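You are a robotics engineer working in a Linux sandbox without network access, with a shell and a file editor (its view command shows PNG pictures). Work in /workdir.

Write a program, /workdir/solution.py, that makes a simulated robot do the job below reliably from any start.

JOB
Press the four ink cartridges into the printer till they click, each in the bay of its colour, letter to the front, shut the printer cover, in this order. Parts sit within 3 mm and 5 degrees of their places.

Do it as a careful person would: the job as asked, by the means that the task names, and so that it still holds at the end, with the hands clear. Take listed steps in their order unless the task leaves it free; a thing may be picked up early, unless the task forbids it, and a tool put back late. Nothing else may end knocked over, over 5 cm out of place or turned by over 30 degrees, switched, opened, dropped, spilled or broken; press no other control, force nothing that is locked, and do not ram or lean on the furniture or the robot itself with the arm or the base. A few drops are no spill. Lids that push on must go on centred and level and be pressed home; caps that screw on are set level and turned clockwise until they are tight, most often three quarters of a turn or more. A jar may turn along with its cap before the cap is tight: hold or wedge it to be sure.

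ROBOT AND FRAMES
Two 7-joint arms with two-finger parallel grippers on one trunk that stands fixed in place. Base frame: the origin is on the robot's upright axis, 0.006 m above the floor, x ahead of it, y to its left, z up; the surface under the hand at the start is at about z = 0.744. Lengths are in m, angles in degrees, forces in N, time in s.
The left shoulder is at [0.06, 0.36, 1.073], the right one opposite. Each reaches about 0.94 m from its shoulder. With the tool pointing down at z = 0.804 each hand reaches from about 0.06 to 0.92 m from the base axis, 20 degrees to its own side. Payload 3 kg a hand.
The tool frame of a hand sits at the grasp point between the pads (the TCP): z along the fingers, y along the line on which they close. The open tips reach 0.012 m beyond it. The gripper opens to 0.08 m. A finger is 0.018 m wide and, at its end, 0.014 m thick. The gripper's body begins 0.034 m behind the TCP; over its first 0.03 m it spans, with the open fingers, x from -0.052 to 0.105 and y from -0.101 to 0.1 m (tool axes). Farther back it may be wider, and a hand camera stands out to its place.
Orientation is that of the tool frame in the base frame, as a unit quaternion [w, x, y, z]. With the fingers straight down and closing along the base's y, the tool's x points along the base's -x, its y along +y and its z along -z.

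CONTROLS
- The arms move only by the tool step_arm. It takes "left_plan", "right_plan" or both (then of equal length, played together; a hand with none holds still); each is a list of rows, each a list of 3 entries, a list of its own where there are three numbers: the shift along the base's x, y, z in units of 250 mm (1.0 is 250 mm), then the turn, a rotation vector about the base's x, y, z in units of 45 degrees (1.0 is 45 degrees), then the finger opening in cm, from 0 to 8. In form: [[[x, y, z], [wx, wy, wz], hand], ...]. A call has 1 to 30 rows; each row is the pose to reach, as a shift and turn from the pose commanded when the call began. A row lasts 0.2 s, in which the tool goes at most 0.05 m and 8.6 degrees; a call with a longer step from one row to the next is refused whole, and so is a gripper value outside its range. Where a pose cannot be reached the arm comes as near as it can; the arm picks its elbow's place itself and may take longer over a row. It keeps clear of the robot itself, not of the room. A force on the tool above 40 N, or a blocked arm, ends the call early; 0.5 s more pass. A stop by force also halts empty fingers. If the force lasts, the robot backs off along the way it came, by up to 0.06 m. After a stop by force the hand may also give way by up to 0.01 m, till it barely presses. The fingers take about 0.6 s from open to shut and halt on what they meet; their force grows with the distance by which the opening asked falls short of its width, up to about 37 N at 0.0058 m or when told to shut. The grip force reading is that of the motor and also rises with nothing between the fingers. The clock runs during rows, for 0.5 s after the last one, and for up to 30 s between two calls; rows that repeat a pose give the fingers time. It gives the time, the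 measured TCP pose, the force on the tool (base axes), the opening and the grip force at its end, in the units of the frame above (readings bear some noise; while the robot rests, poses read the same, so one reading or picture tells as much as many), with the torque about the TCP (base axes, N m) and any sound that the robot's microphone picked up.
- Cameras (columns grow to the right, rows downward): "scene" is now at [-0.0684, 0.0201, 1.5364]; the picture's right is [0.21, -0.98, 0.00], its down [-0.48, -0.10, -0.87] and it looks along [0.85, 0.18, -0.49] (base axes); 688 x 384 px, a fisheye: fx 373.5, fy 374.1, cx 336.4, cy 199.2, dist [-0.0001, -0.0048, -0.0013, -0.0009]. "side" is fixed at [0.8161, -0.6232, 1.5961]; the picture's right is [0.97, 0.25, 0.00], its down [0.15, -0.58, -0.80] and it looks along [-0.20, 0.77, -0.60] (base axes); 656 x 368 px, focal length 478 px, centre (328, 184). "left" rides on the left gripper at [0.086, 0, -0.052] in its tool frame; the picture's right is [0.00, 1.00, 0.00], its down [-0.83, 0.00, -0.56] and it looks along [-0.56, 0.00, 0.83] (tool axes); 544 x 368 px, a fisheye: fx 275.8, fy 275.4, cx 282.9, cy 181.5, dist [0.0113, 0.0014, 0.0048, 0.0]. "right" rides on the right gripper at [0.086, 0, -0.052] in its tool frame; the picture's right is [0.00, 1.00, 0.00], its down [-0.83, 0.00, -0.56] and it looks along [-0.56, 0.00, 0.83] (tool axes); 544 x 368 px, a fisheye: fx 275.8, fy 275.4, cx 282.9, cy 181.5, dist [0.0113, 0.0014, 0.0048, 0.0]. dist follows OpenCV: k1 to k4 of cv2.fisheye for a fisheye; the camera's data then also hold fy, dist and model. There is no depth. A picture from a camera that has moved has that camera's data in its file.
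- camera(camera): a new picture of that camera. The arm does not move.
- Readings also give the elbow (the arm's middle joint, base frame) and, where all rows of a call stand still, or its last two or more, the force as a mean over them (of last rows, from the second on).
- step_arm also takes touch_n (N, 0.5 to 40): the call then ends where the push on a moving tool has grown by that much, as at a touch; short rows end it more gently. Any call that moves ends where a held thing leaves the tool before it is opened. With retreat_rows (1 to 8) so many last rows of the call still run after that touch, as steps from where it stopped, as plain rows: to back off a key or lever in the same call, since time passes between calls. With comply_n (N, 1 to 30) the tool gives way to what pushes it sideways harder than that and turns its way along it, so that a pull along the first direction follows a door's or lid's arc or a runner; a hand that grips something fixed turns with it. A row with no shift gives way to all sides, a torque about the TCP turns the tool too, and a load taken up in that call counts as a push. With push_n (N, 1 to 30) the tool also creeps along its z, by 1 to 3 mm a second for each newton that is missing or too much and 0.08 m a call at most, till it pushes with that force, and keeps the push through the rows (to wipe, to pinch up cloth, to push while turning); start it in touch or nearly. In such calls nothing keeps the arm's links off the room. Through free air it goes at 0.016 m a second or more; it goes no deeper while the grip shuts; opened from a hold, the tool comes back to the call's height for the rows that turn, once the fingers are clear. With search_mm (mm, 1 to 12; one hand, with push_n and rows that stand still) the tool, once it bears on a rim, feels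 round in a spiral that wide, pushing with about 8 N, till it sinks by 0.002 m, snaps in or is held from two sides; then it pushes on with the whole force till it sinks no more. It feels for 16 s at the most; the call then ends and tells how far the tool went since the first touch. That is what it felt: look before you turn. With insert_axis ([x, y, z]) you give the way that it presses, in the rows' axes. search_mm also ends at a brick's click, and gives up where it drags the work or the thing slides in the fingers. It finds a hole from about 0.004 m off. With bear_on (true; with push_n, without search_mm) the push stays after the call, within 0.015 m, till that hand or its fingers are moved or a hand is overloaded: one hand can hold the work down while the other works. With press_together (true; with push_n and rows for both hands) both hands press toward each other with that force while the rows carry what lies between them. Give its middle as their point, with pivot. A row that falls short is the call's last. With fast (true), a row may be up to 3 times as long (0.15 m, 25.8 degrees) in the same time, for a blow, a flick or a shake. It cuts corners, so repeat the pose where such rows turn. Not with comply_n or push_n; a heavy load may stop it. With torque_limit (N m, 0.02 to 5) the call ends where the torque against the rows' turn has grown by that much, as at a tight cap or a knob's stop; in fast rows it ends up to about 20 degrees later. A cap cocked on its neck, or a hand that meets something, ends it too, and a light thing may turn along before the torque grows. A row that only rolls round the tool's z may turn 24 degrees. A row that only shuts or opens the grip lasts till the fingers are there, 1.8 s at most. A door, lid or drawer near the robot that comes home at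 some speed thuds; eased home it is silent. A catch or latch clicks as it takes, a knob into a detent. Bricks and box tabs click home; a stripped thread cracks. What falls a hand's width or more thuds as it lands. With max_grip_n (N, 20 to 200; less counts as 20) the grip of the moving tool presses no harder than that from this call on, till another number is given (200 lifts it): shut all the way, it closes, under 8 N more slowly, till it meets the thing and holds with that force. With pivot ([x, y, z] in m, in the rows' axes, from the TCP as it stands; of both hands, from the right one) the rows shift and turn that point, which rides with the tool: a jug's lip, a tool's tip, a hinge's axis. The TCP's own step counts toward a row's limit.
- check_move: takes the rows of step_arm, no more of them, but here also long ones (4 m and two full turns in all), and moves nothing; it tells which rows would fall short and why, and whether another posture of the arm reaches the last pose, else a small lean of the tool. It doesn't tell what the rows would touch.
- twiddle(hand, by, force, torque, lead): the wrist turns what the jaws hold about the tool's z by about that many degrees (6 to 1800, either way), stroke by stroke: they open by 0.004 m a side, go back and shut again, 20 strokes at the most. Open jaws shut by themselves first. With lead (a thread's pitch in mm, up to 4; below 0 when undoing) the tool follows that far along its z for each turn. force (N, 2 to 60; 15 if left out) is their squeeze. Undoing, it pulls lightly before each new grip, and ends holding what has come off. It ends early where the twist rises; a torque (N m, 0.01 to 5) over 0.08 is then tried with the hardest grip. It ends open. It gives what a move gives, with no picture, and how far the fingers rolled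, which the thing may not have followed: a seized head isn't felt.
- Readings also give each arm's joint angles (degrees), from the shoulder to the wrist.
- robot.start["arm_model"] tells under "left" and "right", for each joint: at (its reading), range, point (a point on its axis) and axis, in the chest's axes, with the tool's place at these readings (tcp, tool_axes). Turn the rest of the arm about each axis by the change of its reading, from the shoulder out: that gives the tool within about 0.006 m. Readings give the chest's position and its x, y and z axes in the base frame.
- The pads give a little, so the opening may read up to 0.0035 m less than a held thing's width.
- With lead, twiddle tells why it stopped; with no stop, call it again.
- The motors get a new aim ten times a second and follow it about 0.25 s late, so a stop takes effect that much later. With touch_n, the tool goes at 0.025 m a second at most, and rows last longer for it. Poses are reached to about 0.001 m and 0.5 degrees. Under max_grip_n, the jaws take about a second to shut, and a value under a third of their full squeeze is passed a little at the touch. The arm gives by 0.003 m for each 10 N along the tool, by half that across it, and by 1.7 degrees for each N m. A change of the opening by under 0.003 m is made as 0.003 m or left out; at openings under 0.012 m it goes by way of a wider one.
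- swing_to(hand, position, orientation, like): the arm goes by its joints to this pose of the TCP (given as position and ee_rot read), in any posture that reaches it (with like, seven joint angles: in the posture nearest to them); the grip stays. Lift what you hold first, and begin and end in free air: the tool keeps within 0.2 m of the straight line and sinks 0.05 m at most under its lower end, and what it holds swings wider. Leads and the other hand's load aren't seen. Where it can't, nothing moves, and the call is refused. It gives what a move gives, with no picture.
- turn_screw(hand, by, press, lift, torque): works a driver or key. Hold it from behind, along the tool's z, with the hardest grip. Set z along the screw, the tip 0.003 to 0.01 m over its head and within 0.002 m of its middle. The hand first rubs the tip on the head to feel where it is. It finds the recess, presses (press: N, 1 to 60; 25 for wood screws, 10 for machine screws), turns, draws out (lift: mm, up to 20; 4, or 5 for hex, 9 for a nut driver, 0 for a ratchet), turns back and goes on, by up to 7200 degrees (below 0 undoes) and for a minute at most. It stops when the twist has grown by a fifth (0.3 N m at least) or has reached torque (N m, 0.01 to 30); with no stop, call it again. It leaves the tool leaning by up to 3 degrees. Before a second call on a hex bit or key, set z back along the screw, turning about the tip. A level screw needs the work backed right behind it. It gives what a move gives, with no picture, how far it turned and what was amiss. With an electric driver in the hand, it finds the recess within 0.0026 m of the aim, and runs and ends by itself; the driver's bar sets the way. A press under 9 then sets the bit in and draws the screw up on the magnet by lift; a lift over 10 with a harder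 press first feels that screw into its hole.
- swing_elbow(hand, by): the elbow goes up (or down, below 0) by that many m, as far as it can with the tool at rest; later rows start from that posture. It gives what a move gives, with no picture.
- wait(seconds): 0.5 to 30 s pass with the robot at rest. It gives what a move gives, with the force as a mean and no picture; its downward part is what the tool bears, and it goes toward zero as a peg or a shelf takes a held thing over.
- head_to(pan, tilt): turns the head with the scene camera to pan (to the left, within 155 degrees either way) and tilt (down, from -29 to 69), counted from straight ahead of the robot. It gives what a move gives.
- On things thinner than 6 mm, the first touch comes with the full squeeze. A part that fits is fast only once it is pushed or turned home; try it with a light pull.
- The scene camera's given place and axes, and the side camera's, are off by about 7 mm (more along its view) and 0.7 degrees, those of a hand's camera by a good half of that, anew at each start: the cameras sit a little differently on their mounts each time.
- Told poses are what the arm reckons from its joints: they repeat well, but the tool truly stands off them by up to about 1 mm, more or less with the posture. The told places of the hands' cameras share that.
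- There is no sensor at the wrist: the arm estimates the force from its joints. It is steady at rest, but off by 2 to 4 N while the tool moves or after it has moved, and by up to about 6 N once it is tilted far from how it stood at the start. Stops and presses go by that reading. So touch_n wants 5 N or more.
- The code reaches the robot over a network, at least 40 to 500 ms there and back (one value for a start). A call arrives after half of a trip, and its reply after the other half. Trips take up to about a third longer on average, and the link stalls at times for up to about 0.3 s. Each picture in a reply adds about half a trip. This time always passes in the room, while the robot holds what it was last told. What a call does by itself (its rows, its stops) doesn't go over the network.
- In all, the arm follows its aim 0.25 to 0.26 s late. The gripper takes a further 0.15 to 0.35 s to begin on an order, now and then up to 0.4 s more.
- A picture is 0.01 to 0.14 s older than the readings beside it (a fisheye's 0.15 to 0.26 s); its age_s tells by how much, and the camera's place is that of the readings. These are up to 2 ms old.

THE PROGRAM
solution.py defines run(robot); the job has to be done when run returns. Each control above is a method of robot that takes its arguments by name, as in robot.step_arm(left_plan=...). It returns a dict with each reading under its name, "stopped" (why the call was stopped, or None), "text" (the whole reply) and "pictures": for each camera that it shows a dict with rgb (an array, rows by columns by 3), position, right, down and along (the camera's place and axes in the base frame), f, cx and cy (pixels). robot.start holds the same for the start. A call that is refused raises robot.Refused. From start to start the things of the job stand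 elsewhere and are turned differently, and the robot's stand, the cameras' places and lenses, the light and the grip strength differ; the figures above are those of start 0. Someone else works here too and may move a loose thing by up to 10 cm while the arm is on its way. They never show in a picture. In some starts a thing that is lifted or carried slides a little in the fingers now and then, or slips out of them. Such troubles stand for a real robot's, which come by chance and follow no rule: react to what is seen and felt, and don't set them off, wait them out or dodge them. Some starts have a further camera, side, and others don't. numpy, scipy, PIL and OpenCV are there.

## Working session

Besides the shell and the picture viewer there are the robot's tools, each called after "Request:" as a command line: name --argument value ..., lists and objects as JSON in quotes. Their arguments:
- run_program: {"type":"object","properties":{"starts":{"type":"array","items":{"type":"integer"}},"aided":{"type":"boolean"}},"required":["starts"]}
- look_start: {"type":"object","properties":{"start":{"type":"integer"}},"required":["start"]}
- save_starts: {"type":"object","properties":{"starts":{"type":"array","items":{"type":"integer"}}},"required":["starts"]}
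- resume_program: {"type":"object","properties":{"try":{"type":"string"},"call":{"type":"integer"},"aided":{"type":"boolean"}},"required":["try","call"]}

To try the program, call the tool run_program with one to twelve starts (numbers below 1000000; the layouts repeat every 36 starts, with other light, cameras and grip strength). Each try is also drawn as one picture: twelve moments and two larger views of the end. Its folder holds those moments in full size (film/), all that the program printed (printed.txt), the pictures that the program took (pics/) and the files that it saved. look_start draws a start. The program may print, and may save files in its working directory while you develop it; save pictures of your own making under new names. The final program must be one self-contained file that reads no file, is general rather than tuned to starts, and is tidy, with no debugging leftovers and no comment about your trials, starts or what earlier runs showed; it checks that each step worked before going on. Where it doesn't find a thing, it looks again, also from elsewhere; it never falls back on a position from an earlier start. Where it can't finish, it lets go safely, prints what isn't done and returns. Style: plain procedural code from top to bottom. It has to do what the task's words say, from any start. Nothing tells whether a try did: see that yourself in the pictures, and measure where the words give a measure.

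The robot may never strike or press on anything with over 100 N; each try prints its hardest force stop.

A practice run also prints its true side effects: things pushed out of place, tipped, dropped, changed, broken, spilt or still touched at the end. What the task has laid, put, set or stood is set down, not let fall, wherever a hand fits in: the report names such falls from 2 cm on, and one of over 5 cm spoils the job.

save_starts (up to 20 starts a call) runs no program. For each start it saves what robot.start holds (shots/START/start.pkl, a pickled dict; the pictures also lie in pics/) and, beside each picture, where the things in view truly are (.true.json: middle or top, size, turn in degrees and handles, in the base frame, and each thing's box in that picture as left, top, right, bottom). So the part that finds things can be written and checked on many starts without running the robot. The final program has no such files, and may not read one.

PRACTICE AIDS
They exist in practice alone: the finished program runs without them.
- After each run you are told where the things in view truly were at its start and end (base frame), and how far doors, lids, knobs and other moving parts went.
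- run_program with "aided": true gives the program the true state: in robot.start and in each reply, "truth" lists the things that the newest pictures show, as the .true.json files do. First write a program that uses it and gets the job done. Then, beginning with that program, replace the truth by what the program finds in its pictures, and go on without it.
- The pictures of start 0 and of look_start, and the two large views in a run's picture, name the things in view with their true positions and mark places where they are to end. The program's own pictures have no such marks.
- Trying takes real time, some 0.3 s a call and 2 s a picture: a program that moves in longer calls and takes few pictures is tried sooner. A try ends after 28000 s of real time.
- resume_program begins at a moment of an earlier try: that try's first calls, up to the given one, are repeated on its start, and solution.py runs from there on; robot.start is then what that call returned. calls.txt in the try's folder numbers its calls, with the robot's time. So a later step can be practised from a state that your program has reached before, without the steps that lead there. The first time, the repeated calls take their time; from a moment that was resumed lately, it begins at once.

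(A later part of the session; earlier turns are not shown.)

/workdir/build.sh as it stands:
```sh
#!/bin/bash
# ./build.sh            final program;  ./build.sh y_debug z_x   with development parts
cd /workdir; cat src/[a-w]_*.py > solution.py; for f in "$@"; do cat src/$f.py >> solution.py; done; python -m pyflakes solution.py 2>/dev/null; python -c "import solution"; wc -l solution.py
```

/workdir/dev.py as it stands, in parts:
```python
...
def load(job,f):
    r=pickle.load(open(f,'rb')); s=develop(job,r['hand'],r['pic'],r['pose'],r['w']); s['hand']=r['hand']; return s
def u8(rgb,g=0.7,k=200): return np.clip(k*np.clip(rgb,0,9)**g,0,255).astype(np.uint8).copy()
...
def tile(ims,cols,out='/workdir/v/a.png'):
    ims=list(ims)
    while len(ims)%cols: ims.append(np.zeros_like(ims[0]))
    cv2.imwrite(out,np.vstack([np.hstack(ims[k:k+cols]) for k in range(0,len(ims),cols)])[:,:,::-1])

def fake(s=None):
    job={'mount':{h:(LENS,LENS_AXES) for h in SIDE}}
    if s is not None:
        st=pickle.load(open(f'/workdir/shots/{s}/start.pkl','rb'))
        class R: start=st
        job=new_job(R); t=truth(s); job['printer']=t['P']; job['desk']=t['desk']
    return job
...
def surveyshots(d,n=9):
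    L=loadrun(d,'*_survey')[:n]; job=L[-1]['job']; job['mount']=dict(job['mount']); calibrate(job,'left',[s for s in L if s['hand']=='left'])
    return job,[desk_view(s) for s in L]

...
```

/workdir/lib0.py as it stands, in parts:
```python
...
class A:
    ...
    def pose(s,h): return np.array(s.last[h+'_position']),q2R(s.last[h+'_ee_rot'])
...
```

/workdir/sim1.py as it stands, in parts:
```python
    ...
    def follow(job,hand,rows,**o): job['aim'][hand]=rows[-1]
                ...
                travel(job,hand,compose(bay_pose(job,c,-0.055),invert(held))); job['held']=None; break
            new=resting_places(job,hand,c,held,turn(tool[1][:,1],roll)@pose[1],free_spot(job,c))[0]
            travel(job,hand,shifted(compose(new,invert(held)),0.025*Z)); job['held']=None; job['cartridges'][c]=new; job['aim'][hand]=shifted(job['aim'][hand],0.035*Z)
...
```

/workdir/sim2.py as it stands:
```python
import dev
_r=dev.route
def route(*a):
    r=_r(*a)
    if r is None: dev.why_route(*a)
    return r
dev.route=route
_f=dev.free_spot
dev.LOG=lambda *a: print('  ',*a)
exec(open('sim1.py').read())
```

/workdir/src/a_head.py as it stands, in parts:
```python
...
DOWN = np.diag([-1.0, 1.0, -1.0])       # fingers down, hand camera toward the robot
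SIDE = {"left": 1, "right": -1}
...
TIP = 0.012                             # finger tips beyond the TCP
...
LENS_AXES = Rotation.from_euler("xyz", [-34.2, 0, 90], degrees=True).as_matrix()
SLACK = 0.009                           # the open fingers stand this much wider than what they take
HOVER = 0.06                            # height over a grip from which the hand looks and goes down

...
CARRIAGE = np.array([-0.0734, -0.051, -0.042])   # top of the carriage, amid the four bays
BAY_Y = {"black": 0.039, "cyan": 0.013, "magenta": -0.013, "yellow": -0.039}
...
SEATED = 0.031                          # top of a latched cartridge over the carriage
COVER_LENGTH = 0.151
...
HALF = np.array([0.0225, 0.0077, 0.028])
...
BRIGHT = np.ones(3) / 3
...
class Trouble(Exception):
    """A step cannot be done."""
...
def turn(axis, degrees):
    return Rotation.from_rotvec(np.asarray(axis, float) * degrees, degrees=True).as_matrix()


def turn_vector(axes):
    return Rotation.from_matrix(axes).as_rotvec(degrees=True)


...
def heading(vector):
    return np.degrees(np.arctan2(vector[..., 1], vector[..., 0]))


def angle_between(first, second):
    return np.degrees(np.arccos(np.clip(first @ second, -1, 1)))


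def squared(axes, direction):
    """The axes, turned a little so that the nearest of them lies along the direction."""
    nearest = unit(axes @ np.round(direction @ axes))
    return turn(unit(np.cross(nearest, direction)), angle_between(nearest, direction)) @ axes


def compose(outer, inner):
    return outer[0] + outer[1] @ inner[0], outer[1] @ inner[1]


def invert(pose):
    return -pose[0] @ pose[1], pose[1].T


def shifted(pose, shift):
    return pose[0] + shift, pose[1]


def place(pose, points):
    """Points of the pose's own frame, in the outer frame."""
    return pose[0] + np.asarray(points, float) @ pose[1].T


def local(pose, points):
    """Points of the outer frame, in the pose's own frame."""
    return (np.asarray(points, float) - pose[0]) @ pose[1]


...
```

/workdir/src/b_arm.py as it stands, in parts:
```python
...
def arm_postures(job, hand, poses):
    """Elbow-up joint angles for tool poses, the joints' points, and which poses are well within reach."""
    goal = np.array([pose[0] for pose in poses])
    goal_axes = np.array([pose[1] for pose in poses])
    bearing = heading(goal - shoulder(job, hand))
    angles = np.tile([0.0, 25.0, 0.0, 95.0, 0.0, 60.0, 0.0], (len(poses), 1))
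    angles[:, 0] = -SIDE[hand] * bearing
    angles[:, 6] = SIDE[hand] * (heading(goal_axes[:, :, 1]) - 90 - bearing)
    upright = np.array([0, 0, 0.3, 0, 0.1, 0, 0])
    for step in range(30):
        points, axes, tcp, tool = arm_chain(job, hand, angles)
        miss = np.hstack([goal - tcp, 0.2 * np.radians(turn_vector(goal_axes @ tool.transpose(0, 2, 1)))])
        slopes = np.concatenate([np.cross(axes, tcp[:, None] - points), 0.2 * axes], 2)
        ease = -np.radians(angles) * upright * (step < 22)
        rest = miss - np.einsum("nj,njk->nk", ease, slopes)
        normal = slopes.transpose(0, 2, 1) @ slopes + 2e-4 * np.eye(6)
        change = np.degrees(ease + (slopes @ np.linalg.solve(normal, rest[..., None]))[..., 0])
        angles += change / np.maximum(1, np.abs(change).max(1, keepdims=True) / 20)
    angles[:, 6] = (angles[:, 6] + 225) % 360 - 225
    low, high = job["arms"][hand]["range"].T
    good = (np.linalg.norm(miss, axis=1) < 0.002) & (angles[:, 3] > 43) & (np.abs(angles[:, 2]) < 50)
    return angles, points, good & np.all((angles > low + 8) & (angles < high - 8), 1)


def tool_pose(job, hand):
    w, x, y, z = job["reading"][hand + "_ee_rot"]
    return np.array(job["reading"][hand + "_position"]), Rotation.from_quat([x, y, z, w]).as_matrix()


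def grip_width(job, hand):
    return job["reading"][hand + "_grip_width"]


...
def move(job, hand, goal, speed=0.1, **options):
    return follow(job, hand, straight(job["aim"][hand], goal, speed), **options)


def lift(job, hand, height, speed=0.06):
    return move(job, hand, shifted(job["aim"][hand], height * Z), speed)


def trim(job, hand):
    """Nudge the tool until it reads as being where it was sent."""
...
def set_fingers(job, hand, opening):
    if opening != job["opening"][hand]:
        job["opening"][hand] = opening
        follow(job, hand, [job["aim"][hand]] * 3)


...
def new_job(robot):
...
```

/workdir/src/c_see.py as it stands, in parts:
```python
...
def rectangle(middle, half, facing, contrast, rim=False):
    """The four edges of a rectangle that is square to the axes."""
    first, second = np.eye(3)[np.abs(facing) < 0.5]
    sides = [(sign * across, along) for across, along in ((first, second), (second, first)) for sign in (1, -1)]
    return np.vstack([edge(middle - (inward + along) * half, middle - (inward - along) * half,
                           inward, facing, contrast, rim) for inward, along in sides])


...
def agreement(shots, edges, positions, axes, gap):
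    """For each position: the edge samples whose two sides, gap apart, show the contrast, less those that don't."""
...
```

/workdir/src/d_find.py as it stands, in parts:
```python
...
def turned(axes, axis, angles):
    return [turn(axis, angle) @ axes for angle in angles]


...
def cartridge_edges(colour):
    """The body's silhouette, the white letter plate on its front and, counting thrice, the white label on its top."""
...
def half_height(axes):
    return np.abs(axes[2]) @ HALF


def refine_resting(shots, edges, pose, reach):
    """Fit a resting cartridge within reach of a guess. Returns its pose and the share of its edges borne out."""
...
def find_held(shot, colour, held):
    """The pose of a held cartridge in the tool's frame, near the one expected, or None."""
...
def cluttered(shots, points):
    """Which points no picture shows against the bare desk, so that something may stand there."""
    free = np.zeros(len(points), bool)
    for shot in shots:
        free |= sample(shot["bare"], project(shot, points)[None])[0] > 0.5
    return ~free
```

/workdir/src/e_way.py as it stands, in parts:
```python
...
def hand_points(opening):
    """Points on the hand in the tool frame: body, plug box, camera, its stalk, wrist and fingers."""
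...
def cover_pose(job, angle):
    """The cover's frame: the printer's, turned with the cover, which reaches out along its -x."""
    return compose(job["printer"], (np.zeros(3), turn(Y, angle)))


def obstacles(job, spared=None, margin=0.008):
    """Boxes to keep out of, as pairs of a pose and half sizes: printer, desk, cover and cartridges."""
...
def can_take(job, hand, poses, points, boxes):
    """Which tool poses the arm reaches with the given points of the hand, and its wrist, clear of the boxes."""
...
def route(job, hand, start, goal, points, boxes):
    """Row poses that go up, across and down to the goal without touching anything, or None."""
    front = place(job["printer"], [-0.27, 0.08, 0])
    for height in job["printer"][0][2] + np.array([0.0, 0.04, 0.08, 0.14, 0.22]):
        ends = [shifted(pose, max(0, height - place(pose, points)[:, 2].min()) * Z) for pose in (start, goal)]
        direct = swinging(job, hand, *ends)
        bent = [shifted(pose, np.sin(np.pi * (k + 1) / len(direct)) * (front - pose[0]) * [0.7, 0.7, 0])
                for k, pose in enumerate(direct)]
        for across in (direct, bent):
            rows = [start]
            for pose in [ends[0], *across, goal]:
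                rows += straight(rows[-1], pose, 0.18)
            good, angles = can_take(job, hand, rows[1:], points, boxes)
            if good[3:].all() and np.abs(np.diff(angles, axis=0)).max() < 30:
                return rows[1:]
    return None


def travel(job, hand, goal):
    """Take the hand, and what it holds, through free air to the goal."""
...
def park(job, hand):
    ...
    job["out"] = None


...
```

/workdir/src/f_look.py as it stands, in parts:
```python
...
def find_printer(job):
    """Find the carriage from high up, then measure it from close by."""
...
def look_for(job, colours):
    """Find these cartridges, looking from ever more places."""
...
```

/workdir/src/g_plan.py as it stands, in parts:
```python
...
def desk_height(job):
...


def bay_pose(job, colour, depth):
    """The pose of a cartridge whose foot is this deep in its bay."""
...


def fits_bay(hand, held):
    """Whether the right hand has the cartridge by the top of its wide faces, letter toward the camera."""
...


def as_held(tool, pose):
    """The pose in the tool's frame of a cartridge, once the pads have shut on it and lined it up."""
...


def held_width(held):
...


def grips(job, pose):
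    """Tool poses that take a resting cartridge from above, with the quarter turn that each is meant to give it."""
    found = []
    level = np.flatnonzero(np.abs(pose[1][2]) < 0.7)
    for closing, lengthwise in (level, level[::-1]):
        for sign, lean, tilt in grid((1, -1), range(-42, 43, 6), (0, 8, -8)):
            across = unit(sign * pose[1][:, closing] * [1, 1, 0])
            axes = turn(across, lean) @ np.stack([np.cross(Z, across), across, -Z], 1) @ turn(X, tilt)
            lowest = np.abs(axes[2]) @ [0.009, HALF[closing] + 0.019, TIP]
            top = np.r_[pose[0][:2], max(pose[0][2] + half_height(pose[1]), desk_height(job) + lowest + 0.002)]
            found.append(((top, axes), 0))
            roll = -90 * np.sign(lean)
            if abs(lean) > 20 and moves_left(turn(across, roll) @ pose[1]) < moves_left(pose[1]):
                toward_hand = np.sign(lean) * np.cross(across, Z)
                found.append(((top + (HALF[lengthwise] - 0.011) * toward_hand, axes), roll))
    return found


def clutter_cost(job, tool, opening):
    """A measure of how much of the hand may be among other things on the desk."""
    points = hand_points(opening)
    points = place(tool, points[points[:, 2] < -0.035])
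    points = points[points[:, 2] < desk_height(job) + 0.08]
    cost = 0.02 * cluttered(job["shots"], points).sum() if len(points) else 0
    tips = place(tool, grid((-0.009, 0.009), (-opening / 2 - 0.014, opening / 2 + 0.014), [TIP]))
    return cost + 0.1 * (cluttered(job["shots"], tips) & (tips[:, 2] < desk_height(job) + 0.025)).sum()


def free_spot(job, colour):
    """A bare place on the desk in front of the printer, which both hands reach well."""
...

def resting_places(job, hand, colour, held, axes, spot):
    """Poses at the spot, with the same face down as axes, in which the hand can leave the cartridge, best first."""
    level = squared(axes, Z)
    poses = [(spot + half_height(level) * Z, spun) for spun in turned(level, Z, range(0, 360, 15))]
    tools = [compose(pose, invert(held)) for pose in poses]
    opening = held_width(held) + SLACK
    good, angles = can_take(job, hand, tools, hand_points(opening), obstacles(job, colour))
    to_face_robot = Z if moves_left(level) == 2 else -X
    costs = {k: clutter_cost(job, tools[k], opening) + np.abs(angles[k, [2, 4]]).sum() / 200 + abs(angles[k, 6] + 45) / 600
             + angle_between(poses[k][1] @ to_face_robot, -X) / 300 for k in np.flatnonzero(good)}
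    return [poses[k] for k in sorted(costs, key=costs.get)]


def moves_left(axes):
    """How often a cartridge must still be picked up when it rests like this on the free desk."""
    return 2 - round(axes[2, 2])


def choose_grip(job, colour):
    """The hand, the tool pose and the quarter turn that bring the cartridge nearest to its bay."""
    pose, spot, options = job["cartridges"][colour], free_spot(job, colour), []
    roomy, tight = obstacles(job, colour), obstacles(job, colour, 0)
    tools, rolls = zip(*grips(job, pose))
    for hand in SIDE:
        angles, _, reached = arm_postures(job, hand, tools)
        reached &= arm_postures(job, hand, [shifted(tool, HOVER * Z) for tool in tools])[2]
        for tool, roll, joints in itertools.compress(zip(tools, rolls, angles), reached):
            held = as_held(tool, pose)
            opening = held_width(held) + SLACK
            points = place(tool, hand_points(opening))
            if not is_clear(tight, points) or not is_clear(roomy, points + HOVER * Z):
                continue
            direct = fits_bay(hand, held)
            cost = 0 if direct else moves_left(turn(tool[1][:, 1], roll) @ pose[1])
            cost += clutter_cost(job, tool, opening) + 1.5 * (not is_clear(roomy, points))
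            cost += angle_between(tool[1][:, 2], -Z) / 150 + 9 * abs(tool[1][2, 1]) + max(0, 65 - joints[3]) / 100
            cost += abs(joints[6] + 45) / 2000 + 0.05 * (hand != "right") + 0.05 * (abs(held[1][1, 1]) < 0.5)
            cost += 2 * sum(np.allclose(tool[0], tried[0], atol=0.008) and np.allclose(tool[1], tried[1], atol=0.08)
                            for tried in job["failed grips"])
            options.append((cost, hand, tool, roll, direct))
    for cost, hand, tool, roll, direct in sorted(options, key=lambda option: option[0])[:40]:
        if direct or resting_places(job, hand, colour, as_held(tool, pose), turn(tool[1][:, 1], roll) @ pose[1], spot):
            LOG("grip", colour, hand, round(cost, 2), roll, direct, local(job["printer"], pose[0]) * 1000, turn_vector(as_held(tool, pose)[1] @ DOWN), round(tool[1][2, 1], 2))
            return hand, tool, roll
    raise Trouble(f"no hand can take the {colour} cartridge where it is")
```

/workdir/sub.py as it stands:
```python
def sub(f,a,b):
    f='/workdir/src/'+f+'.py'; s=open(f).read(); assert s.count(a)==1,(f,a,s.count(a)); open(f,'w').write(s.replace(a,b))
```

```bash
cd /workdir && python - <<'E'
from sub import sub
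s=open('src/g_plan.py').read()
a=s.index('def resting_places'); b=s.index('def moves_left')
s=s[:a]+'''def resting_place(job, hand, colour, start, held, roll):
    """A pose on the free desk in which the hand, now at start, can leave the cartridge after a roll, or None."""
    level = squared(start[1] @ turn(Y, roll) @ held[1], Z)
    middle = free_spot(job, colour) + half_height(level) * Z
    poses = [(middle, spun) for spun in turned(level, Z, range(0, 360, 15))]
    tools = [compose(pose, invert(held)) for pose in poses]
    opening, boxes = held_width(held) + SLACK, obstacles(job, colour)
    good, angles = can_take(job, hand, tools, hand_points(opening), boxes)
    to_face_robot = Z if moves_left(level) == 2 else -X
    costs = {k: clutter_cost(job, tools[k], opening) + angle_between(poses[k][1] @ to_face_robot, -X) / 300
             + np.abs(angles[k, [2, 4]]).sum() / 200 + abs(angles[k, 6] + 45) / 400 for k in np.flatnonzero(good)}
    for k in sorted(costs, key=costs.get)[:4]:
        if route(job, hand, start, shifted(tools[k], 0.02 * Z), hand_points(opening), boxes):
            return poses[k]
    return None


'''+s[b:]
open('src/g_plan.py','w').write(s)
sub('g_plan','''    cost = 0.02 * cluttered(job["shots"], points).sum() if len(points) else 0
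''','''    below = points * [1, 1, 0] + desk_height(job) * Z
    cost = 0.02 * (cluttered(job["shots"], points) & cluttered(job["shots"], below)).sum() if len(points) else 0
''')
sub('g_plan','''    pose, spot, options = job["cartridges"][colour], free_spot(job, colour), []
''','''    pose, options = job["cartridges"][colour], []
    per_move = 4 if np.linalg.norm(pose[0] - free_spot(job, colour)) < 0.06 else 1
''')
sub('g_plan','cost = 0 if direct else moves_left(','cost = 0 if direct else per_move * moves_left(')
sub('g_plan','resting_places(job, hand, colour, as_held(tool, pose), turn(tool[1][:, 1], roll) @ pose[1], spot)','resting_place(job, hand, colour, shifted(tool, HOVER * Z), as_held(tool, pose), roll)')
sub('g_plan','(0, 8, -8)','(0, 7, -7, 14, -14)')
s=open('sim1.py').read()
s=s.replace("resting_places(job,hand,c,held,turn(tool[1][:,1],roll)@pose[1],free_spot(job,c))[0]","resting_place(job,hand,c,job['aim'][hand],held,roll)").replace('0.025*Z','0.02*Z')
open('sim1.py','w').write(s)
E
export OMP_NUM_THREADS=1; python sim1.py $(seq 0 17) > v/l1.txt 2>&1 & python sim1.py $(seq 18 35) > v/l2.txt 2>&1; wait; cat v/l1.txt v/l2.txt | grep -E "^(0|5|7|9|10|13|14|16|18|21|22|27|30|34) |!!|rror"
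```

```text
0 | y Ry-6 | b Ry+0 | m Lx+0 Ry+0 | c Lx-12 Ry+0 4
5 | b Ry+0 | m Lx+0 Ry+0 | c Lx-18 Ry+0 | y Rx-30r(0.7) Ry+0 8
7 | b Ry+0 | m Lx+0 Ry+0 | c Lx-18 Ry+0 | y Lz-12(0.4) Rx-24r(0.6) Ry+0 7
9 | y Ry+0 | m Lx+0 Ry+0 | c Lx-18 Ry+0 | b Lx-24r(0.5) Ry+0 7
10 | y Ly-12 Ry+0 | b Ly-6 Ry+0 | m Lx+0 Ry+0 | c Lx+31t(0.2) Ry+0 7
13 | y Ry-12 | m Lx+0 Ry+0 | c Lx+36(0.3) Ry+0 | b Rx-30r(0.1) Ry+0 6
14 | b Ry+12 | m Lx+0 Ry+0 | c Lx-12 Ry+0 | y Rz-6 Lx-24r(0.4) Ry+0 7
16 | y Ry+0 | m Ry+0 | c Ry+12 | b Lx-12(0.4) Lx-25rt(1.3) !!no free way for the left hand 7
18 | y Ly+0 Ry+0 | m Lx+0 Ry+0 | c Lx-18(0.1) Ry+0 | b Rx+0(0.1) Rx-24r(0.5) Ry+0 9
21 | y Ry+0 | b Ry+0 | c Lx+0 Ry+0 | m !!no hand can take the magenta cartridge where it is 5
22 | y Ly+0 Ry+0 | b Ly+0 Ry+0 | m Ry-12 | c Ry+12 6
27 | b Ly+0 Ry+0 | y Ry+0 | m Ry+0 | c Ry+0 Ry+0 6
30 | y Ry+0 | b Ry+0 | m Ry+0 | c Lx-6 Ry+0 4
34 | b Ry+0 | m Lx+0 Ry+0 | c Lx-6 Ry+0 | y Lx-24r(1.0) Ry+0 6
```

```bash
cd /workdir && cat > t12.py <<'E'
from dev import *
import dev
F={**pickle.load(open('v/founda.pkl','rb')),**pickle.load(open('v/foundb.pkl','rb'))}
def dist(boxes,pts): return [round(1000*np.max(np.abs(local(p,pts))-h,1).min()) for p,h in boxes]
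s,c=21,'magenta'
job=fake(s); pose=F[s,c]; print(pose[0])
for (tool,roll) in grips(job,pose):
    held=as_held(tool,pose); pts=place(tool,hand_points(held_width(held)+SLACK))
    d=dist(obstacles(job,c,0),pts)
    for h in SIDE:
        a,_,g=arm_postures(job,h,[tool,shifted(tool,HOVER*Z)])
        if g[0] and d[0]>-4: print(h,turn_vector(held[1]@DOWN).round(),tool[1][2].round(2),d,dist(obstacles(job,c),pts+HOVER*Z),g,a[:,3].round())
s,c=16,'black'
j2,shots=surveyshots(f'runs/008_start{s}'); job=fake(s); job['shots']=shots
print(free_spot(job,c))
tile([np.vstack([u8(x['rgb'])[:250],u8(np.dstack([x['bare']]*3))[:250]]) for x in shots],3)
E
OMP_NUM_THREADS=1 python t12.py; OMP_NUM_THREADS=1 python sim2.py 16
```

```text
[ 0.8  -0.05  0.77]
[ 0.45 -0.01  0.75]
   grip yellow right 0.06 0 True [-177.89  342.38 -107.1 ] [-0.  0. -0.] 0.0
   grip magenta right 0.06 0 True [-208.6   277.11 -107.14] [ 0. -0. -0.] 0.0
   grip cyan right 0.11 0 True [-223.36  244.3  -107.44] [ -0. -12.  -0.] -0.0
   grip black left 2.61 0 False [  -1.47  293.03 -132.03] [78.03 78.03 63.18] -0.0
    ...................... [14.  6. 14.  5. 37.  8. 29.] [ 46.   7.  -4. 144. -36.  13.  44.]
    ........................ [20.  7. 14.  5. 37.  8. 28.] [ 42.   1.  -1. 147. -30.  10.  42.]
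    ........................... [23.  7. 17.  5. 35.  8. 26.] [ 42.  -0.   0. 147. -28.  12.  40.]
    .............................. [22.  7. 16.  4. 35.  8. 27.] [ 42.  -0.  -0. 147. -28.  11.  40.]
    .................................. [24.  7. 19.  4. 33.  8. 24.] [ 41.  -1.   1. 147. -26.  12.  38.]
    ..................... [14.  6. 14.  7. 37.  8. 29.] [ 46.   7.  -4. 144. -32.  13.  40.]
    ....................... [20.  7. 14.  7. 37.  9. 28.] [ 42.   1.  -1. 147. -30.  10.  42.]
    .......................... [23.  7. 17.  7. 35.  9. 26.] [ 42.  -0.   0. 147. -28.  12.  40.]
    ............................. [22.  7. 16.  7. 35.  8. 27.] [ 42.  -0.  -0. 147. -28.  11.  40.]
    ................................. [24.  7. 19.  7. 33.  8. 24.] [ 41.  -1.   1. 147. -26.  12.  38.]
    ....................... [14.  6. 14.  4. 37.  7. 29.] [ 46.   7.  -5. 144. -41.  12.  47.]
    ......................... [20.  7. 14.  3. 37.  8. 28.] [ 42.   1.  -1. 147. -30.  10.  42.]
    ............................ [23.  7. 17.  3. 35.  8. 26.] [ 42.  -0.   0. 147. -28.  12.  40.]
    ............................... [22.  7. 16.  3. 35.  8. 27.] [ 42.  -0.  -0. 147. -28.  11.  40.]
    ................................... [24.  7. 19.  3. 33.  8. 24.] [ 41.  -1.   1. 147. -26.  12.  38.]
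    ........................ [14.  6. 14.  3. 37.  6. 29.] [ 46.   7.  -5. 144. -45.  11.  50.]
    .......................... [20.  7. 14.  3. 37.  8. 28.] [ 42.   1.  -1. 147. -30.  10.  42.]
    ............................. [23.  7. 17.  3. 35.  8. 26.] [ 42.  -0.   0. 147. -28.  12.  40.]
    ................................ [22.  7. 16.  3. 35.  8. 27.] [ 42.  -0.  -0. 147. -28.  11.  40.]
    .................................... [24.  7. 19.  3. 33.  8. 24.] [ 41.  -1.   1. 147. -26.  12.  38.]
   grip black left 6.62 90.0 False [-340.   240.  -131.3] [ 51.3 -51.3 -79. ] 0.11
    ................................... [30.  9. 29.  2. 22. 12. 14.] [  42.   16.    0.  122.    3.   53. -161.]
    ..................................... [31. 10. 29.  2. 21. 12. 13.] [  42.   13.    0.  120.    3.   59. -168.]
    ....................................... [31. 10. 30.  2. 21. 12. 12.] [  42.   12.    0.  119.    3.   60. -168.]
    ........................................... [31. 10. 30.  2. 21. 12. 12.] [  42.   12.    0.  120.    3.   60. -168.]
    ............................................... [32. 10. 30.  4. 20. 12. 12.] [  42.   12.    0.  119.    3.   61. -168.]
16 | y Ry+0 | m Ry+0 | c Ry+12 | b Lx-12(0.4) Lx-25rt(1.3) !!no free way for the left hand 8
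```

View /workdir/v/a.png

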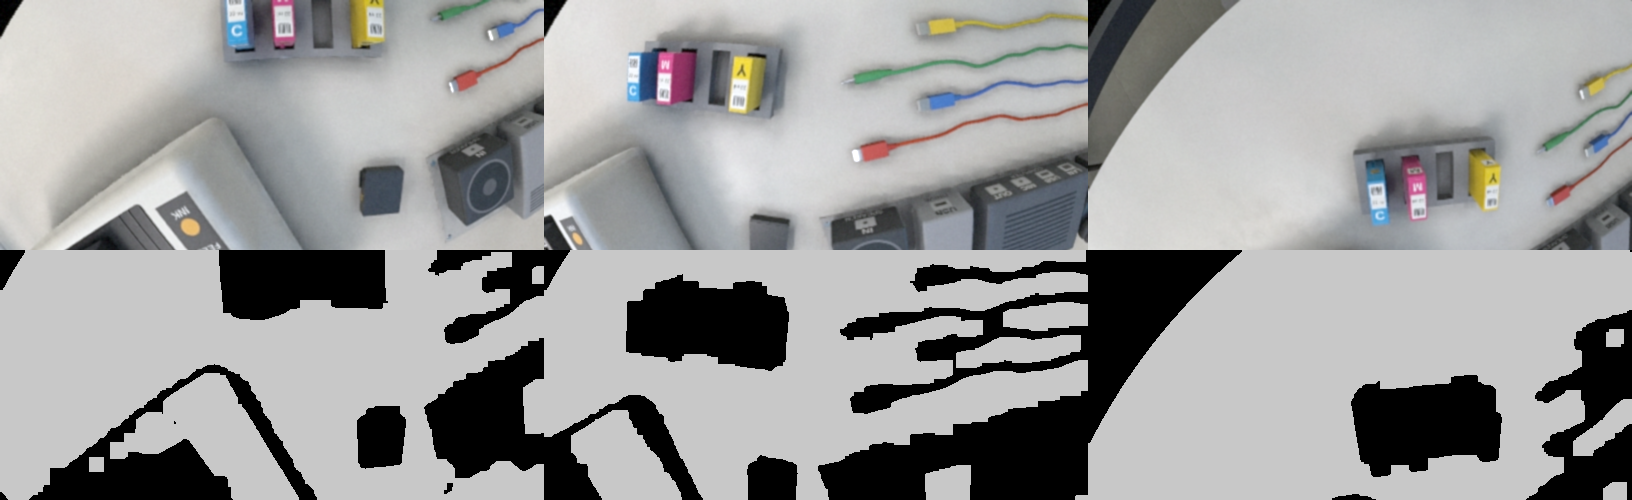

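```bash
cd /workdir && cat > t12.py <<'E'
from dev import *
import dev
F={**pickle.load(open('v/founda.pkl','rb')),**pickle.load(open('v/foundb.pkl','rb'))}
def dist(boxes,pts): return [round(1000*np.max(np.abs(local(p,pts))-h,1).min()) for p,h in boxes]
s,c=21,'magenta'
job=fake(s); pose=F[s,c]; print(pose[0],heading(pose[1][:,0])); print(job['arms']['right']['range'].T)
for (tool,roll) in grips(job,pose):
    held=as_held(tool,pose); pts=place(tool,hand_points(held_width(held)+SLACK))
    d=dist(obstacles(job,c,0),pts)
    if d[0]>-2 and abs(tool[1][2,1])>0.2 and tool[1][0,2]>0:
        print(tool[1][:,2].round(2),tool[1][:,0].round(1),d[0],*[(h,arm_postures(job,h,[tool])[0][0].round().tolist()) for h in SIDE])
E
OMP_NUM_THREADS=1 python t12.py
```

```text
[ 0.8  -0.05  0.77] 143.08700470372554
[[-164.  -99. -164.    6. -164.  -33. -209.]
 [ 164.   99.  164.  174.  164.  179.  119.]]
[ 0.01 -0.39 -0.92] [ 0.6  0.8 -0.3] 21 ('left', [23.0, 87.0, 11.0, 20.0, 11.0, 63.0, -106.0]) ('right', [30.0, 85.0, -11.0, 18.0, -9.0, 85.0, -206.0])
[ 0.07 -0.31 -0.95] [ 0.6  0.8 -0.2] 15 ('left', [24.0, 82.0, 8.0, 28.0, 8.0, 58.0, -105.0]) ('right', [29.0, 86.0, -9.0, 18.0, -9.0, 80.0, -205.0])
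[ 0.13 -0.23 -0.96] [ 0.6  0.8 -0.1] 9 ('left', [26.0, 83.0, 3.0, 27.0, 6.0, 58.0, -102.0]) ('right', [28.0, 75.0, -4.0, 39.0, -12.0, 66.0, -203.0])
[ 0.19 -0.15 -0.97] [0.6 0.8 0. ] 4 ('left', [28.0, 80.0, 1.0, 32.0, 2.0, 54.0, -99.0]) ('right', [27.0, 67.0, -4.0, 55.0, -11.0, 53.0, -201.0])
[ 0.25 -0.06 -0.96] [0.6 0.8 0.1] -1 ('left', [30.0, 77.0, -1.0, 37.0, -4.0, 51.0, -96.0]) ('right', [26.0, 63.0, -4.0, 64.0, -9.0, 42.0, -201.0])
```

```bash
cd /workdir && python - <<'E'
from sub import sub
sub('b_arm','''    good = (np.linalg.norm(miss, axis=1) < 0.002) & (angles[:, 3] > 43) & (np.abs(angles[:, 2]) < 50)
    return angles, points, good & np.all((angles > low + 8) & (angles < high - 8), 1)''','''    good = (np.linalg.norm(miss, axis=1) < 0.002) & (np.abs(angles[:, 2]) < 50) & (angles[:, 3] > 43) & (angles[:, 5] > 8)
    return angles, points, good & np.all((angles > low + 5) & (angles < high - 5), 1)''')
sub('e_way','np.abs(np.diff(angles, axis=0)).max() < 30','np.abs(np.diff(angles, axis=0)).max() < 45')
s=open('src/g_plan.py').read().replace('held_width(held) + SLACK','opening_for(held)')
s=s.replace('def grips(job','''def opening_for(held):
    return 1.2 * held_width(held) + 0.006


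def grips(job''').replace('HALF[closing] + 0.019','HALF[closing] + 0.023'); open('src/g_plan.py','w').write(s)
sub('a_head','SLACK = 0.009                           # the open fingers stand this much wider than what they take\n','')
s=open('sim1.py').read().replace('held_width(held)+SLACK','opening_for(held)'); open('sim1.py','w').write(s)
E
cat > src/h_carry.py <<'E'


# ---------------------------------------------------------------- moving cartridges

def look_down_at(job, hand, colour):
    """Measure a resting cartridge from the hand that hovers over it. Returns how far off it was."""
    before = job["cartridges"][colour]
    shot, edges = photograph(job, hand), cartridge_edges(colour)
    pose, support = refine_resting([shot], edges, before, 0.016)
    merit = support * agreement([shot], edges, pose[0][None], pose[1], 0.003)[0]
    LOG("hover", colour, (pose[0] - before[0]) * 1000, turn_vector(pose[1] @ before[1].T), round(support, 2), round(merit, 1))
    if merit < 8:
        raise Trouble(f"the {colour} cartridge is no longer where it was seen")
    job["cartridges"][colour] = pose[0], squared(pose[1], Z)
    return np.linalg.norm(place(pose, np.diag(HALF)) - place(before, np.diag(HALF)), axis=1).max()


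def look_in_hand(job, hand, colour):
    """Measure how the cartridge sits between the fingers."""
    held = find_held(photograph(job, hand), colour, job["held"])
    if held is None:
        raise Trouble(f"the {colour} cartridge is not seen in the hand")
    job["held"] = held


def pick_up(job, colour):
    """Take a cartridge and lift it. Returns the hand and the quarter turn that it is to give the cartridge."""
    for _ in range(3):
        hand, tool, roll = choose_grip(job, colour)
        grip = compose(invert(job["cartridges"][colour]), tool)
        travel(job, hand, shifted(tool, HOVER * Z))
        set_fingers(job, hand, 0.08)
        if look_down_at(job, hand, colour) < 0.008:
            break
    else:
        raise Trouble(f"the {colour} cartridge does not stay where it is seen")
    pose = job["cartridges"][colour]
    position, axes = compose(pose, grip)
    tool = np.r_[position[:2], tool[0][2]], axes
    held = as_held(tool, pose)
    job["opening"][hand] = opening_for(held)
    follow(job, hand, [shifted(tool, HOVER * Z)] * 4)
    stopped = move(job, hand, tool, touch_n=7)
    LOG("down", stopped, (tool_pose(job, hand)[0] - tool[0]) * 1000, job["reading"][hand + "_force"])
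    if not stopped:
        set_fingers(job, hand, 0)
        LOG("shut", grip_width(job, hand), job["reading"][hand + "_force"])
    if stopped or abs(grip_width(job, hand) - held_width(held)) > 0.004:
        job["failed grips"].append(tool)
        set_fingers(job, hand, opening_for(held))
        lift(job, hand, HOVER)
        raise Trouble(f"the fingers did not get hold of the {colour} cartridge")
    job["held"] = held
    del job["cartridges"][colour]
    if lift(job, hand, HOVER + 0.005):
        raise Trouble(f"the {colour} cartridge did not come up with the hand")
    return hand, roll


def set_down(job, hand, colour, roll):
    """Leave the held cartridge on the free desk, where it can be taken in a better grip."""
    for _ in range(3):
        planned = job["held"]
        pose = resting_place(job, hand, colour, job["aim"][hand], planned, roll)
        if pose is None:
            raise Trouble(f"there is no place to set the {colour} cartridge down")
        travel(job, hand, compose(shifted(pose, 0.02 * Z), invert(planned)))
        look_in_hand(job, hand, colour)
        tool, roll = compose(pose, invert(job["held"])), 0
        if np.linalg.norm(turn_vector(job["held"][1] @ planned[1].T)) < 8:
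            break
    move(job, hand, shifted(tool, 0.008 * Z), 0.04)
    stopped = move(job, hand, shifted(tool, -0.0015 * Z), 0.015, touch_n=7)
    LOG("set", stopped, (tool_pose(job, hand)[0] - tool[0]) * 1000, job["reading"][hand + "_force"])
    opening, job["held"] = opening_for(job["held"]), None
    set_fingers(job, hand, opening)
    lift(job, hand, 0.04)
    job["cartridges"][colour] = pose


def put_in_bay(job, colour):
    """Set the held cartridge into the mouth of its bay. Returns False if it sits too badly in the hand for that."""
    travel(job, "right", compose(bay_pose(job, colour, -0.055), invert(job["held"])))
    for depth in (-0.012, -0.003):
        look_in_hand(job, "right", colour)
        if not fits_bay("right", job["held"]):
            lift(job, "right", 0.06)
            return False
        tool = compose(bay_pose(job, colour, depth), invert(job["held"]))
        move(job, "right", (np.r_[tool[0][:2], job["aim"]["right"][0][2]], tool[1]))
        if move(job, "right", tool, touch_n=8):
            raise Trouble(f"the {colour} cartridge met something over its bay")
    trim(job, "right")
    lowest = np.r_[tool[0][:2], place(job["printer"], CARRIAGE)[2] + SEATED + TIP + 0.002], tool[1]
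    stopped = move(job, "right", lowest, 0.015, touch_n=6)
    LOG("bay", stopped, (tool_pose(job, "right")[0] - lowest[0]) * 1000, job["reading"]["right_force"])
    if stopped and tool_pose(job, "right")[0][2] > tool[0][2] - 0.007:
        follow(job, "right", [job["aim"]["right"]] * 3, push_n=8, search_mm=3, insert_axis=[0, 0, -1])
        LOG("search", job["reading"]["text"][:300], (tool_pose(job, "right")[0] - lowest[0]) * 1000)
        if tool_pose(job, "right")[0][2] > tool[0][2] - 0.007:
            raise Trouble(f"the {colour} cartridge did not find its bay")
    opening, job["held"] = opening_for(job["held"]), None
    set_fingers(job, "right", opening)
    lift(job, "right", 0.03)
    return True


def press(job, hand, tool, beyond):
    """Press down with shut fingers toward a tool pose, then back off. Returns how far above it they came to rest."""
    job["heard"] = ""
    start = job["aim"][hand]
    move(job, hand, shifted(tool, -beyond * Z), 0.015, touch_n=34)
    left = tool_pose(job, hand)[0][2] - tool[0][2]
    LOG("press", job["heard"], round(left * 1000, 1), job["reading"][hand + "_force"], job["reading"]["stopped"])
    move(job, hand, start)
    return left


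def latch(job, colour):
    """Press a cartridge that stands in its bay until it clicks. Returns whether it is home."""
    tool = compose(job["printer"], (CARRIAGE + [0, BAY_Y[colour], SEATED + TIP], DOWN))
    move(job, "right", shifted(tool, 0.03 * Z))
    set_fingers(job, "right", 0)
    for beyond in (0.006, 0.01):
        left = press(job, "right", tool, beyond)
        if abs(left) < 0.004:
            break
    lift(job, "right", 0.03)
    return abs(left) < 0.004
E
cat > src/j_cover.py <<'E'


# ---------------------------------------------------------------- the cover

def cover_angle(job):
    """How far the cover stands open, from the white notice on its inner face."""
    notice = rectangle([-0.085, 0, -0.002], [0.037, 0.102, 0], -Z, BRIGHT)
    angles = np.arange(40, 135, 0.5)
    for height in (0.2, 0.26, 0.14):
        target = place(job["printer"], [-0.18, CARRIAGE[1], height])
        travel(job, "right", (target, job["printer"][1] @ turn(Y, -25) @ DOWN))
        set_fingers(job, "right", 0.08)
        shot = photograph(job, "right")
        scores = [agreement([shot], notice, job["printer"][0][None], cover_pose(job, angle)[1], 0.005)[0] for angle in angles]
        LOG("cover", angles[np.argmax(scores)], max(scores), len(notice))
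        if max(scores) > 0.2 * len(notice):
            return angles[np.argmax(scores)]
    raise Trouble("the cover was not seen")


def pulling(job, angle, lean):
    """Row poses in which the farther of the open fingers hooks behind the cover's top edge and brings it down."""
    first = turn(Y, angle) @ (-COVER_LENGTH * X) + 0.014 * X + turn(Y, -lean) @ (-0.022 * Z)
    begin = np.degrees(np.arctan2(first[2], -first[0]))
    rows = []
    for now in np.linspace(begin, 8, 45):
        radius = np.interp(now, [begin - 40, begin], [0.13, np.linalg.norm(first)])
        axes = turn(Y, -lean * np.interp(now, [30, begin], [0, 1])) @ turn(Z, 90) @ DOWN
        hook = turn(Y, now) @ (-radius * X) - 0.085 * Y
        rows.append(compose(job["printer"], (hook - axes @ [0, -0.04, TIP], axes)))
    return rows


def shut_cover(job):
    """Pull the cover down and press it home. Returns whether it is shut."""
    angle = cover_angle(job)
    job["cover"] = [angle]
    ways = [pulling(job, angle, lean) for lean in (0, 6, 12, 18, 24, 30)]
    ways = [rows for rows in ways if arm_postures(job, "right", [shifted(rows[0], 0.07 * Z), *rows])[2].all()]
    LOG("ways", len(ways))
    if not ways:
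        raise Trouble("the cover is out of reach")
    travel(job, "right", shifted(ways[0][0], 0.07 * Z))
    if move(job, "right", ways[0][0], touch_n=8):
        raise Trouble("the finger did not get behind the cover")
    stopped = follow(job, "right", ways[0])
    LOG("pulled", stopped, job["heard"], job["reading"]["right_force"])
    job["cover"] = [10]
    lift(job, "right", 0.05)
    tool = compose(job["printer"], ([-0.145, 0, TIP], turn(Z, 90) @ DOWN))
    job["opening"]["right"] = 0
    move(job, "right", shifted(tool, 0.05 * Z))
    left = press(job, "right", tool, 0.008)
    return left < 0.006
E
cat > src/w_run.py <<'E'


# ---------------------------------------------------------------- the job

def load_next(job, colours):
    """Bring one of these cartridges a step on: into its bay, or to where it can be gripped for that."""
    look_for(job, colours)
    if not job["cartridges"]:
        raise Trouble("no further cartridge was found")
    colour = min(job["cartridges"], key=lambda c: (moves_left(job["cartridges"][c][1]) - (c == job.get("last")) * 5,
                                                   -local(job["printer"], job["cartridges"][c][0])[1]))
    job["last"] = colour
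    hand, roll = pick_up(job, colour)
    if not (fits_bay(hand, job["held"]) and put_in_bay(job, colour)):
        set_down(job, hand, colour, roll)
    elif latch(job, colour):
        job["seated"].append(colour)
    else:
        raise Trouble(f"the {colour} cartridge did not click")


def run(robot):
    job = new_job(robot)
    try:
        find_printer(job)
        for _ in range(12):
            colours = [colour for colour in BAY_Y if colour not in job["seated"]]
            if not colours:
                break
            load_next(job, colours)
        print(shut_cover(job))
        park(job, "right")
    except Trouble as trouble:
        print(trouble)
E
cat > src/y_debug.py <<'E'


# ---------------------------------------------------------------- development only
import pickle, inspect, time
np.set_printoptions(precision=1, suppress=True, linewidth=200)
_count = [0]
_last = {}
_photograph, _note = photograph, note
def LOG(*a):
    with open('log.txt', 'a') as f: print(round(_last.get('clock', 0)), f'#{_count[0] - 1}', *a, file=f)
def note(job, reply):
    _last['clock'] = reply['clock']
    if reply['stopped'] or reply.get('heard'): LOG('  !', reply['stopped'], reply.get('heard'))
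    _note(job, reply)
def photograph(job, hand):
    shot = _photograph(job, hand)
    who = inspect.stack()[1].function
    pickle.dump({'pic': shot['lens'], 'pose': shot['tool'], 'w': shot['width'], 'hand': hand,
                 'job': {k: v for k, v in job.items() if k not in ('robot', 'shots', 'reading')}},
                open(f'{_count[0]:02d}_{who}.pkl', 'wb'))
    _count[0] += 1
    return shot
E
sed -i '/job\["dev"\]/d' src/d_find.py; ./build.sh y_debug; export OMP_NUM_THREADS=1; python sim1.py 16 21 5 10
```

```text
1030 solution.py
16 | y Ry+0 | m Ry+0 | c Ry+12 | b Lx-12(0.4) Rx-28rt(1.3) Ry+0 6
21 | y Ry+0 | b Ry+0 | c Lx+0 Ry+0 | m Rx+0t !!no free way for the right hand 5
5 | b Ry+0 | m Lx+0 Ry+0 | c Lx-18 Ry+0 | y Rx-30r(0.7) Ry+0 7
10 | y Ly-12 Ry+0 | b Ly-6 Ry+0 | m Lx+0 Ry+0 | c Lx+31t(0.2) Ry+0 6
```

Request:
run_program --starts '[20,1]'

```text
start 20: the program ran to its end; ended at 130 s after 56 calls; force stops 0; side effects: none; picture: runs/009_start20/film.png
truly, at the start (base frame, m): ink cartridge middle [0.615, 0.123, 0.785], turned 73.0 degrees; ink cartridge middle [0.594, 0.055, 0.785], turned 73.0 degrees; ink cartridge middle [0.608, 0.088, 0.785], turned -107.0 degrees; ink cartridge middle [0.629, 0.157, 0.785], turned -107.0 degrees; printer cover middle [0.759, -0.228, 0.963], turned to 114.9 degrees (shut 0.0, open 125.0)
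truly, at the end (base frame, m): ink cartridge middle [0.641, -0.169, 0.82], turned 167.0 degrees; ink cartridge middle [0.594, 0.055, 0.785], turned 73.0 degrees; ink cartridge middle [0.608, 0.088, 0.785], turned -107.0 degrees; ink cartridge middle [0.64, -0.295, 0.852], turned -102.0 degrees; printer cover middle [0.759, -0.228, 0.963], turned to 115.0 degrees (shut 0.0, open 125.0); inkjet printer middle [0.699, -0.215, 0.819], turned -102.0 degrees; cartridge holder middle [0.611, 0.106, 0.761], turned -107.0 degrees; end desk cable flap middle [0.978, -0.194, 0.766], turned to 14.8 degrees (shut 0.0, open 95.0)
truly, parts that move: printer cover turns from 0 (shut) to 125 (open) degrees: 114.9 at the start, 114.9 to 115 on the way, 115 at the end; end desk cable flap turns from 0 (shut) to 95 (open) degrees: 14.8 at the start, 14.8 to 14.8 on the way, 14.8 at the end
the right hand was stopped on its way (stopped in row 28 (right hand): the held thing left the tool; the commanded pose is now the measured one)

start 1: the program ran to its end; ended at 307 s after 171 calls; force stops 0; side effects: none; picture: runs/009_start1/film.png
truly, at the start (base frame, m): ink cartridge middle [0.565, 0.132, 0.778], turned 80.0 degrees; ink cartridge middle [0.553, 0.061, 0.778], turned 80.0 degrees; ink cartridge middle [0.562, 0.096, 0.778], turned -100.0 degrees; ink cartridge middle [0.574, 0.167, 0.778], turned -100.0 degrees; printer cover middle [0.736, -0.222, 0.955], turned to 116.8 degrees (shut 0.0, open 125.0)
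truly, at the end (base frame, m): ink cartridge middle [0.631, -0.226, 0.846], turned -94.0 degrees; ink cartridge middle [0.629, -0.252, 0.846], turned -94.0 degrees; ink cartridge middle [0.627, -0.278, 0.846], turned -95.0 degrees; ink cartridge middle [0.625, -0.304, 0.848], turned -94.0 degrees; printer cover middle [0.625, -0.214, 0.883], turned to -0.0 degrees (shut 0.0, open 125.0); yellow plug middle [0.552, 0.326, 0.751], turned 176.0 degrees
truly, parts that move: printer cover turns from 0 (shut) to 125 (open) degrees: 116.8 at the start, -0 to 117.4 on the way, -0 at the end; end desk cable flap turns from 0 (shut) to 95 (open) degrees: -0 at the start, -0 to -0 on the way, -0 at the end
True
```

```bash
cd /workdir && cut -c1-260 runs/009_start1/log.txt; echo; cut -c1-260 runs/009_start20/log.txt
```

```text
28 #5 grip yellow right 0.05 0 True [-161.8  376.7 -106.5] [0. 0. 0.] 0.0
56 #6 hover yellow [ 1.9 -1.1 -0.4] [0. 0. 0.] 0.89 66.5
61 #6 down None [-0.1  0.1 -0.5] [1.4, 0.2, -0.8]
63 #6 shut 0.0152 [1.4, 0.1, -0.7]
70 #7 held yellow [-0.7  0.  28. ] [-0.1  0.8  0.1] 0.91
74 #8 held yellow [-0.7  0.  28. ] [-0.1  0.9  0.1] 0.88
80 #8 bay None [1.3 0.  1.3] [1.6, -0.9, 0.9]
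89 #8 press  2.1 [-0.6, 1.3, 18.0] None
91 #8 grip black right 0.04 0 True [-164.2  340.8 -106.4] [-0.  0. -0.] 0.0
102 #9 hover black [ 3.1 -0.8  0.2] [ 0.  -0.   0.8] 0.69 15.7
106 #9 down None [ 0.4 -0.4 -0.3] [3.0, -0.8, 0.1]
108 #9 shut 0.0152 [3.2, -0.8, 0.2]
118 #10 held black [-1.4 -0.  28.1] [0.  1.  0.1] 0.84
122 #11 held black [-1.8 -0.1 28.2] [0.2 0.7 0.1] 0.77
132 #11 bay None [0.5 0.1 1.3] [2.4, 0.3, 3.5]
140 #11   ! None snap
140 #11 press snap 0.4 [1.5, 0.2, 12.7] None
142 #11 grip magenta right 0.05 0 True [-168.1  305.2 -106.4] [0. 0. 0.] 0.0
149 #12 hover magenta [ 1.8 -1.3 -0.2] [0.  0.  0.6] 0.92 61.0
154 #12 down None [-0.2  0.2 -0.4] [2.0, 0.2, -1.6]
155 #12 shut 0.0152 [1.9, 0.1, -1.5]
163 #13 held magenta [-0.6  0.  27.8] [-0.   0.8  0.1] 0.9
167 #14 held magenta [-0.5  0.  27.7] [-0.   0.9  0.1] 0.87
177 #14 bay None [0.8 0.3 1.6] [1.5, 2.1, 1.3]
185 #14   ! None snap
185 #14 press snap 0.6 [1.0, 0.5, 12.0] None
187 #14 grip cyan left 1.11 0 False [-170.7  269.2 -106.4] [-0. -0. 90.] 0.0
196 #15 hover cyan [1.7 0.6 0.4] [ 0.   0.  -0.5] 0.75 41.0
201 #15 down None [-0.  -0.4  0.6] [1.1, 0.8, 3.0]
202 #15 shut 0.0451 [1.1, 0.8, 3.0]
212 #16 held cyan [-1.   0.3 28.7] [-0.2 -0.3 89.9] 0.68
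215 #16   ! stopped in row 4 (left hand): the force on the tool changed by as much as was asked; the commanded pose now lies on the row's line, as far along as the tool got None
216 #16 set stopped in row 4 (left hand): the force on the tool changed by as much as was asked; the commanded pose now lies on the row's line, as far along as the tool got [-0.  -0.4 -0.5] [-1.7, 3.2, 0.6]
219 #16 grip cyan right 0.04 0 True [-320.  200. -111.] [ 0. -0. -0.] 0.0
236 #17 hover cyan [-0.2 -1.5 -0.6] [ 0.   0.  -0.5] 0.97 68.2
241 #17 down None [-0.2 -0.1  0.2] [2.1, 1.2, -0.2]
243 #17 shut 0.0152 [2.1, 1.0, -0.2]
249 #18 held cyan [-0.6 -0.1 28.7] [ 0.2  0.9 -0.2] 0.86
254 #19 held cyan [-0.5 -0.1 28.6] [ 0.3  1.  -0.2] 0.86
260 #19   ! stopped in row 5 (right hand): the force on the tool changed by as much as was asked; the commanded pose now lies on the row's line, as far along as the tool got None
262 #19 bay stopped in row 5 (right hand): the force on the tool changed by as much as was asked; the commanded pose now lies on the row's line, as far along as the tool got [0.6 0.3 2. ] [2.8, 0.9, 0.3]
270 #19   ! None snap
270 #19 press snap 0.9 [-0.6, 0.0, 12.6] None
277 #20 cover 122.0 131.15669488073326 184
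277 #20 ways 6
295 #20 pulled None snap [2.2, 0.6, -0.4]
302 #20   ! None click
302 #20 press click 0.3 [-5.8, -2.3, 17.7] None

35 #5 grip yellow right 0.06 0 True [-180.5  348.  -106.5] [ 0. -0. -0.] 0.0
64 #6 hover yellow [ 0.3  1.1 -0.3] [ 0.   0.  -0.1] 0.94 65.9
69 #6 down None [ 0.8  0.4 -0. ] [0.3, 1.2, 0.8]
71 #6 shut 0.0154 [0.4, 1.5, 0.9]
78 #7 held yellow [ 0.9  0.1 27.8] [ 0.3  0.7 -0. ] 0.86
84 #8 held yellow [ 0.8 -0.  27.8] [0.5 0.4 0. ] 0.91
90 #8 bay None [0.3 0.5 1.1] [-0.3, 2.1, 3.0]
99 #8   ! None snap
99 #8 press snap 0.8 [-3.7, 1.0, 13.3] None
102 #8 grip black right 0.04 0 True [-183.1  312.1 -106.1] [-0. -0.  0.] 0.0
113 #9 hover black [-0.   1.2  0.3] [-0. -0.  1.] 0.75 38.7
118 #9 down None [ 0.5  0.  -0.3] [-0.1, 1.0, 0.0]
120 #9 shut 0.0152 [0.0, 1.1, 0.2]
128 #9   ! stopped in row 28 (right hand): the held thing left the tool; the commanded pose is now the measured one None
```

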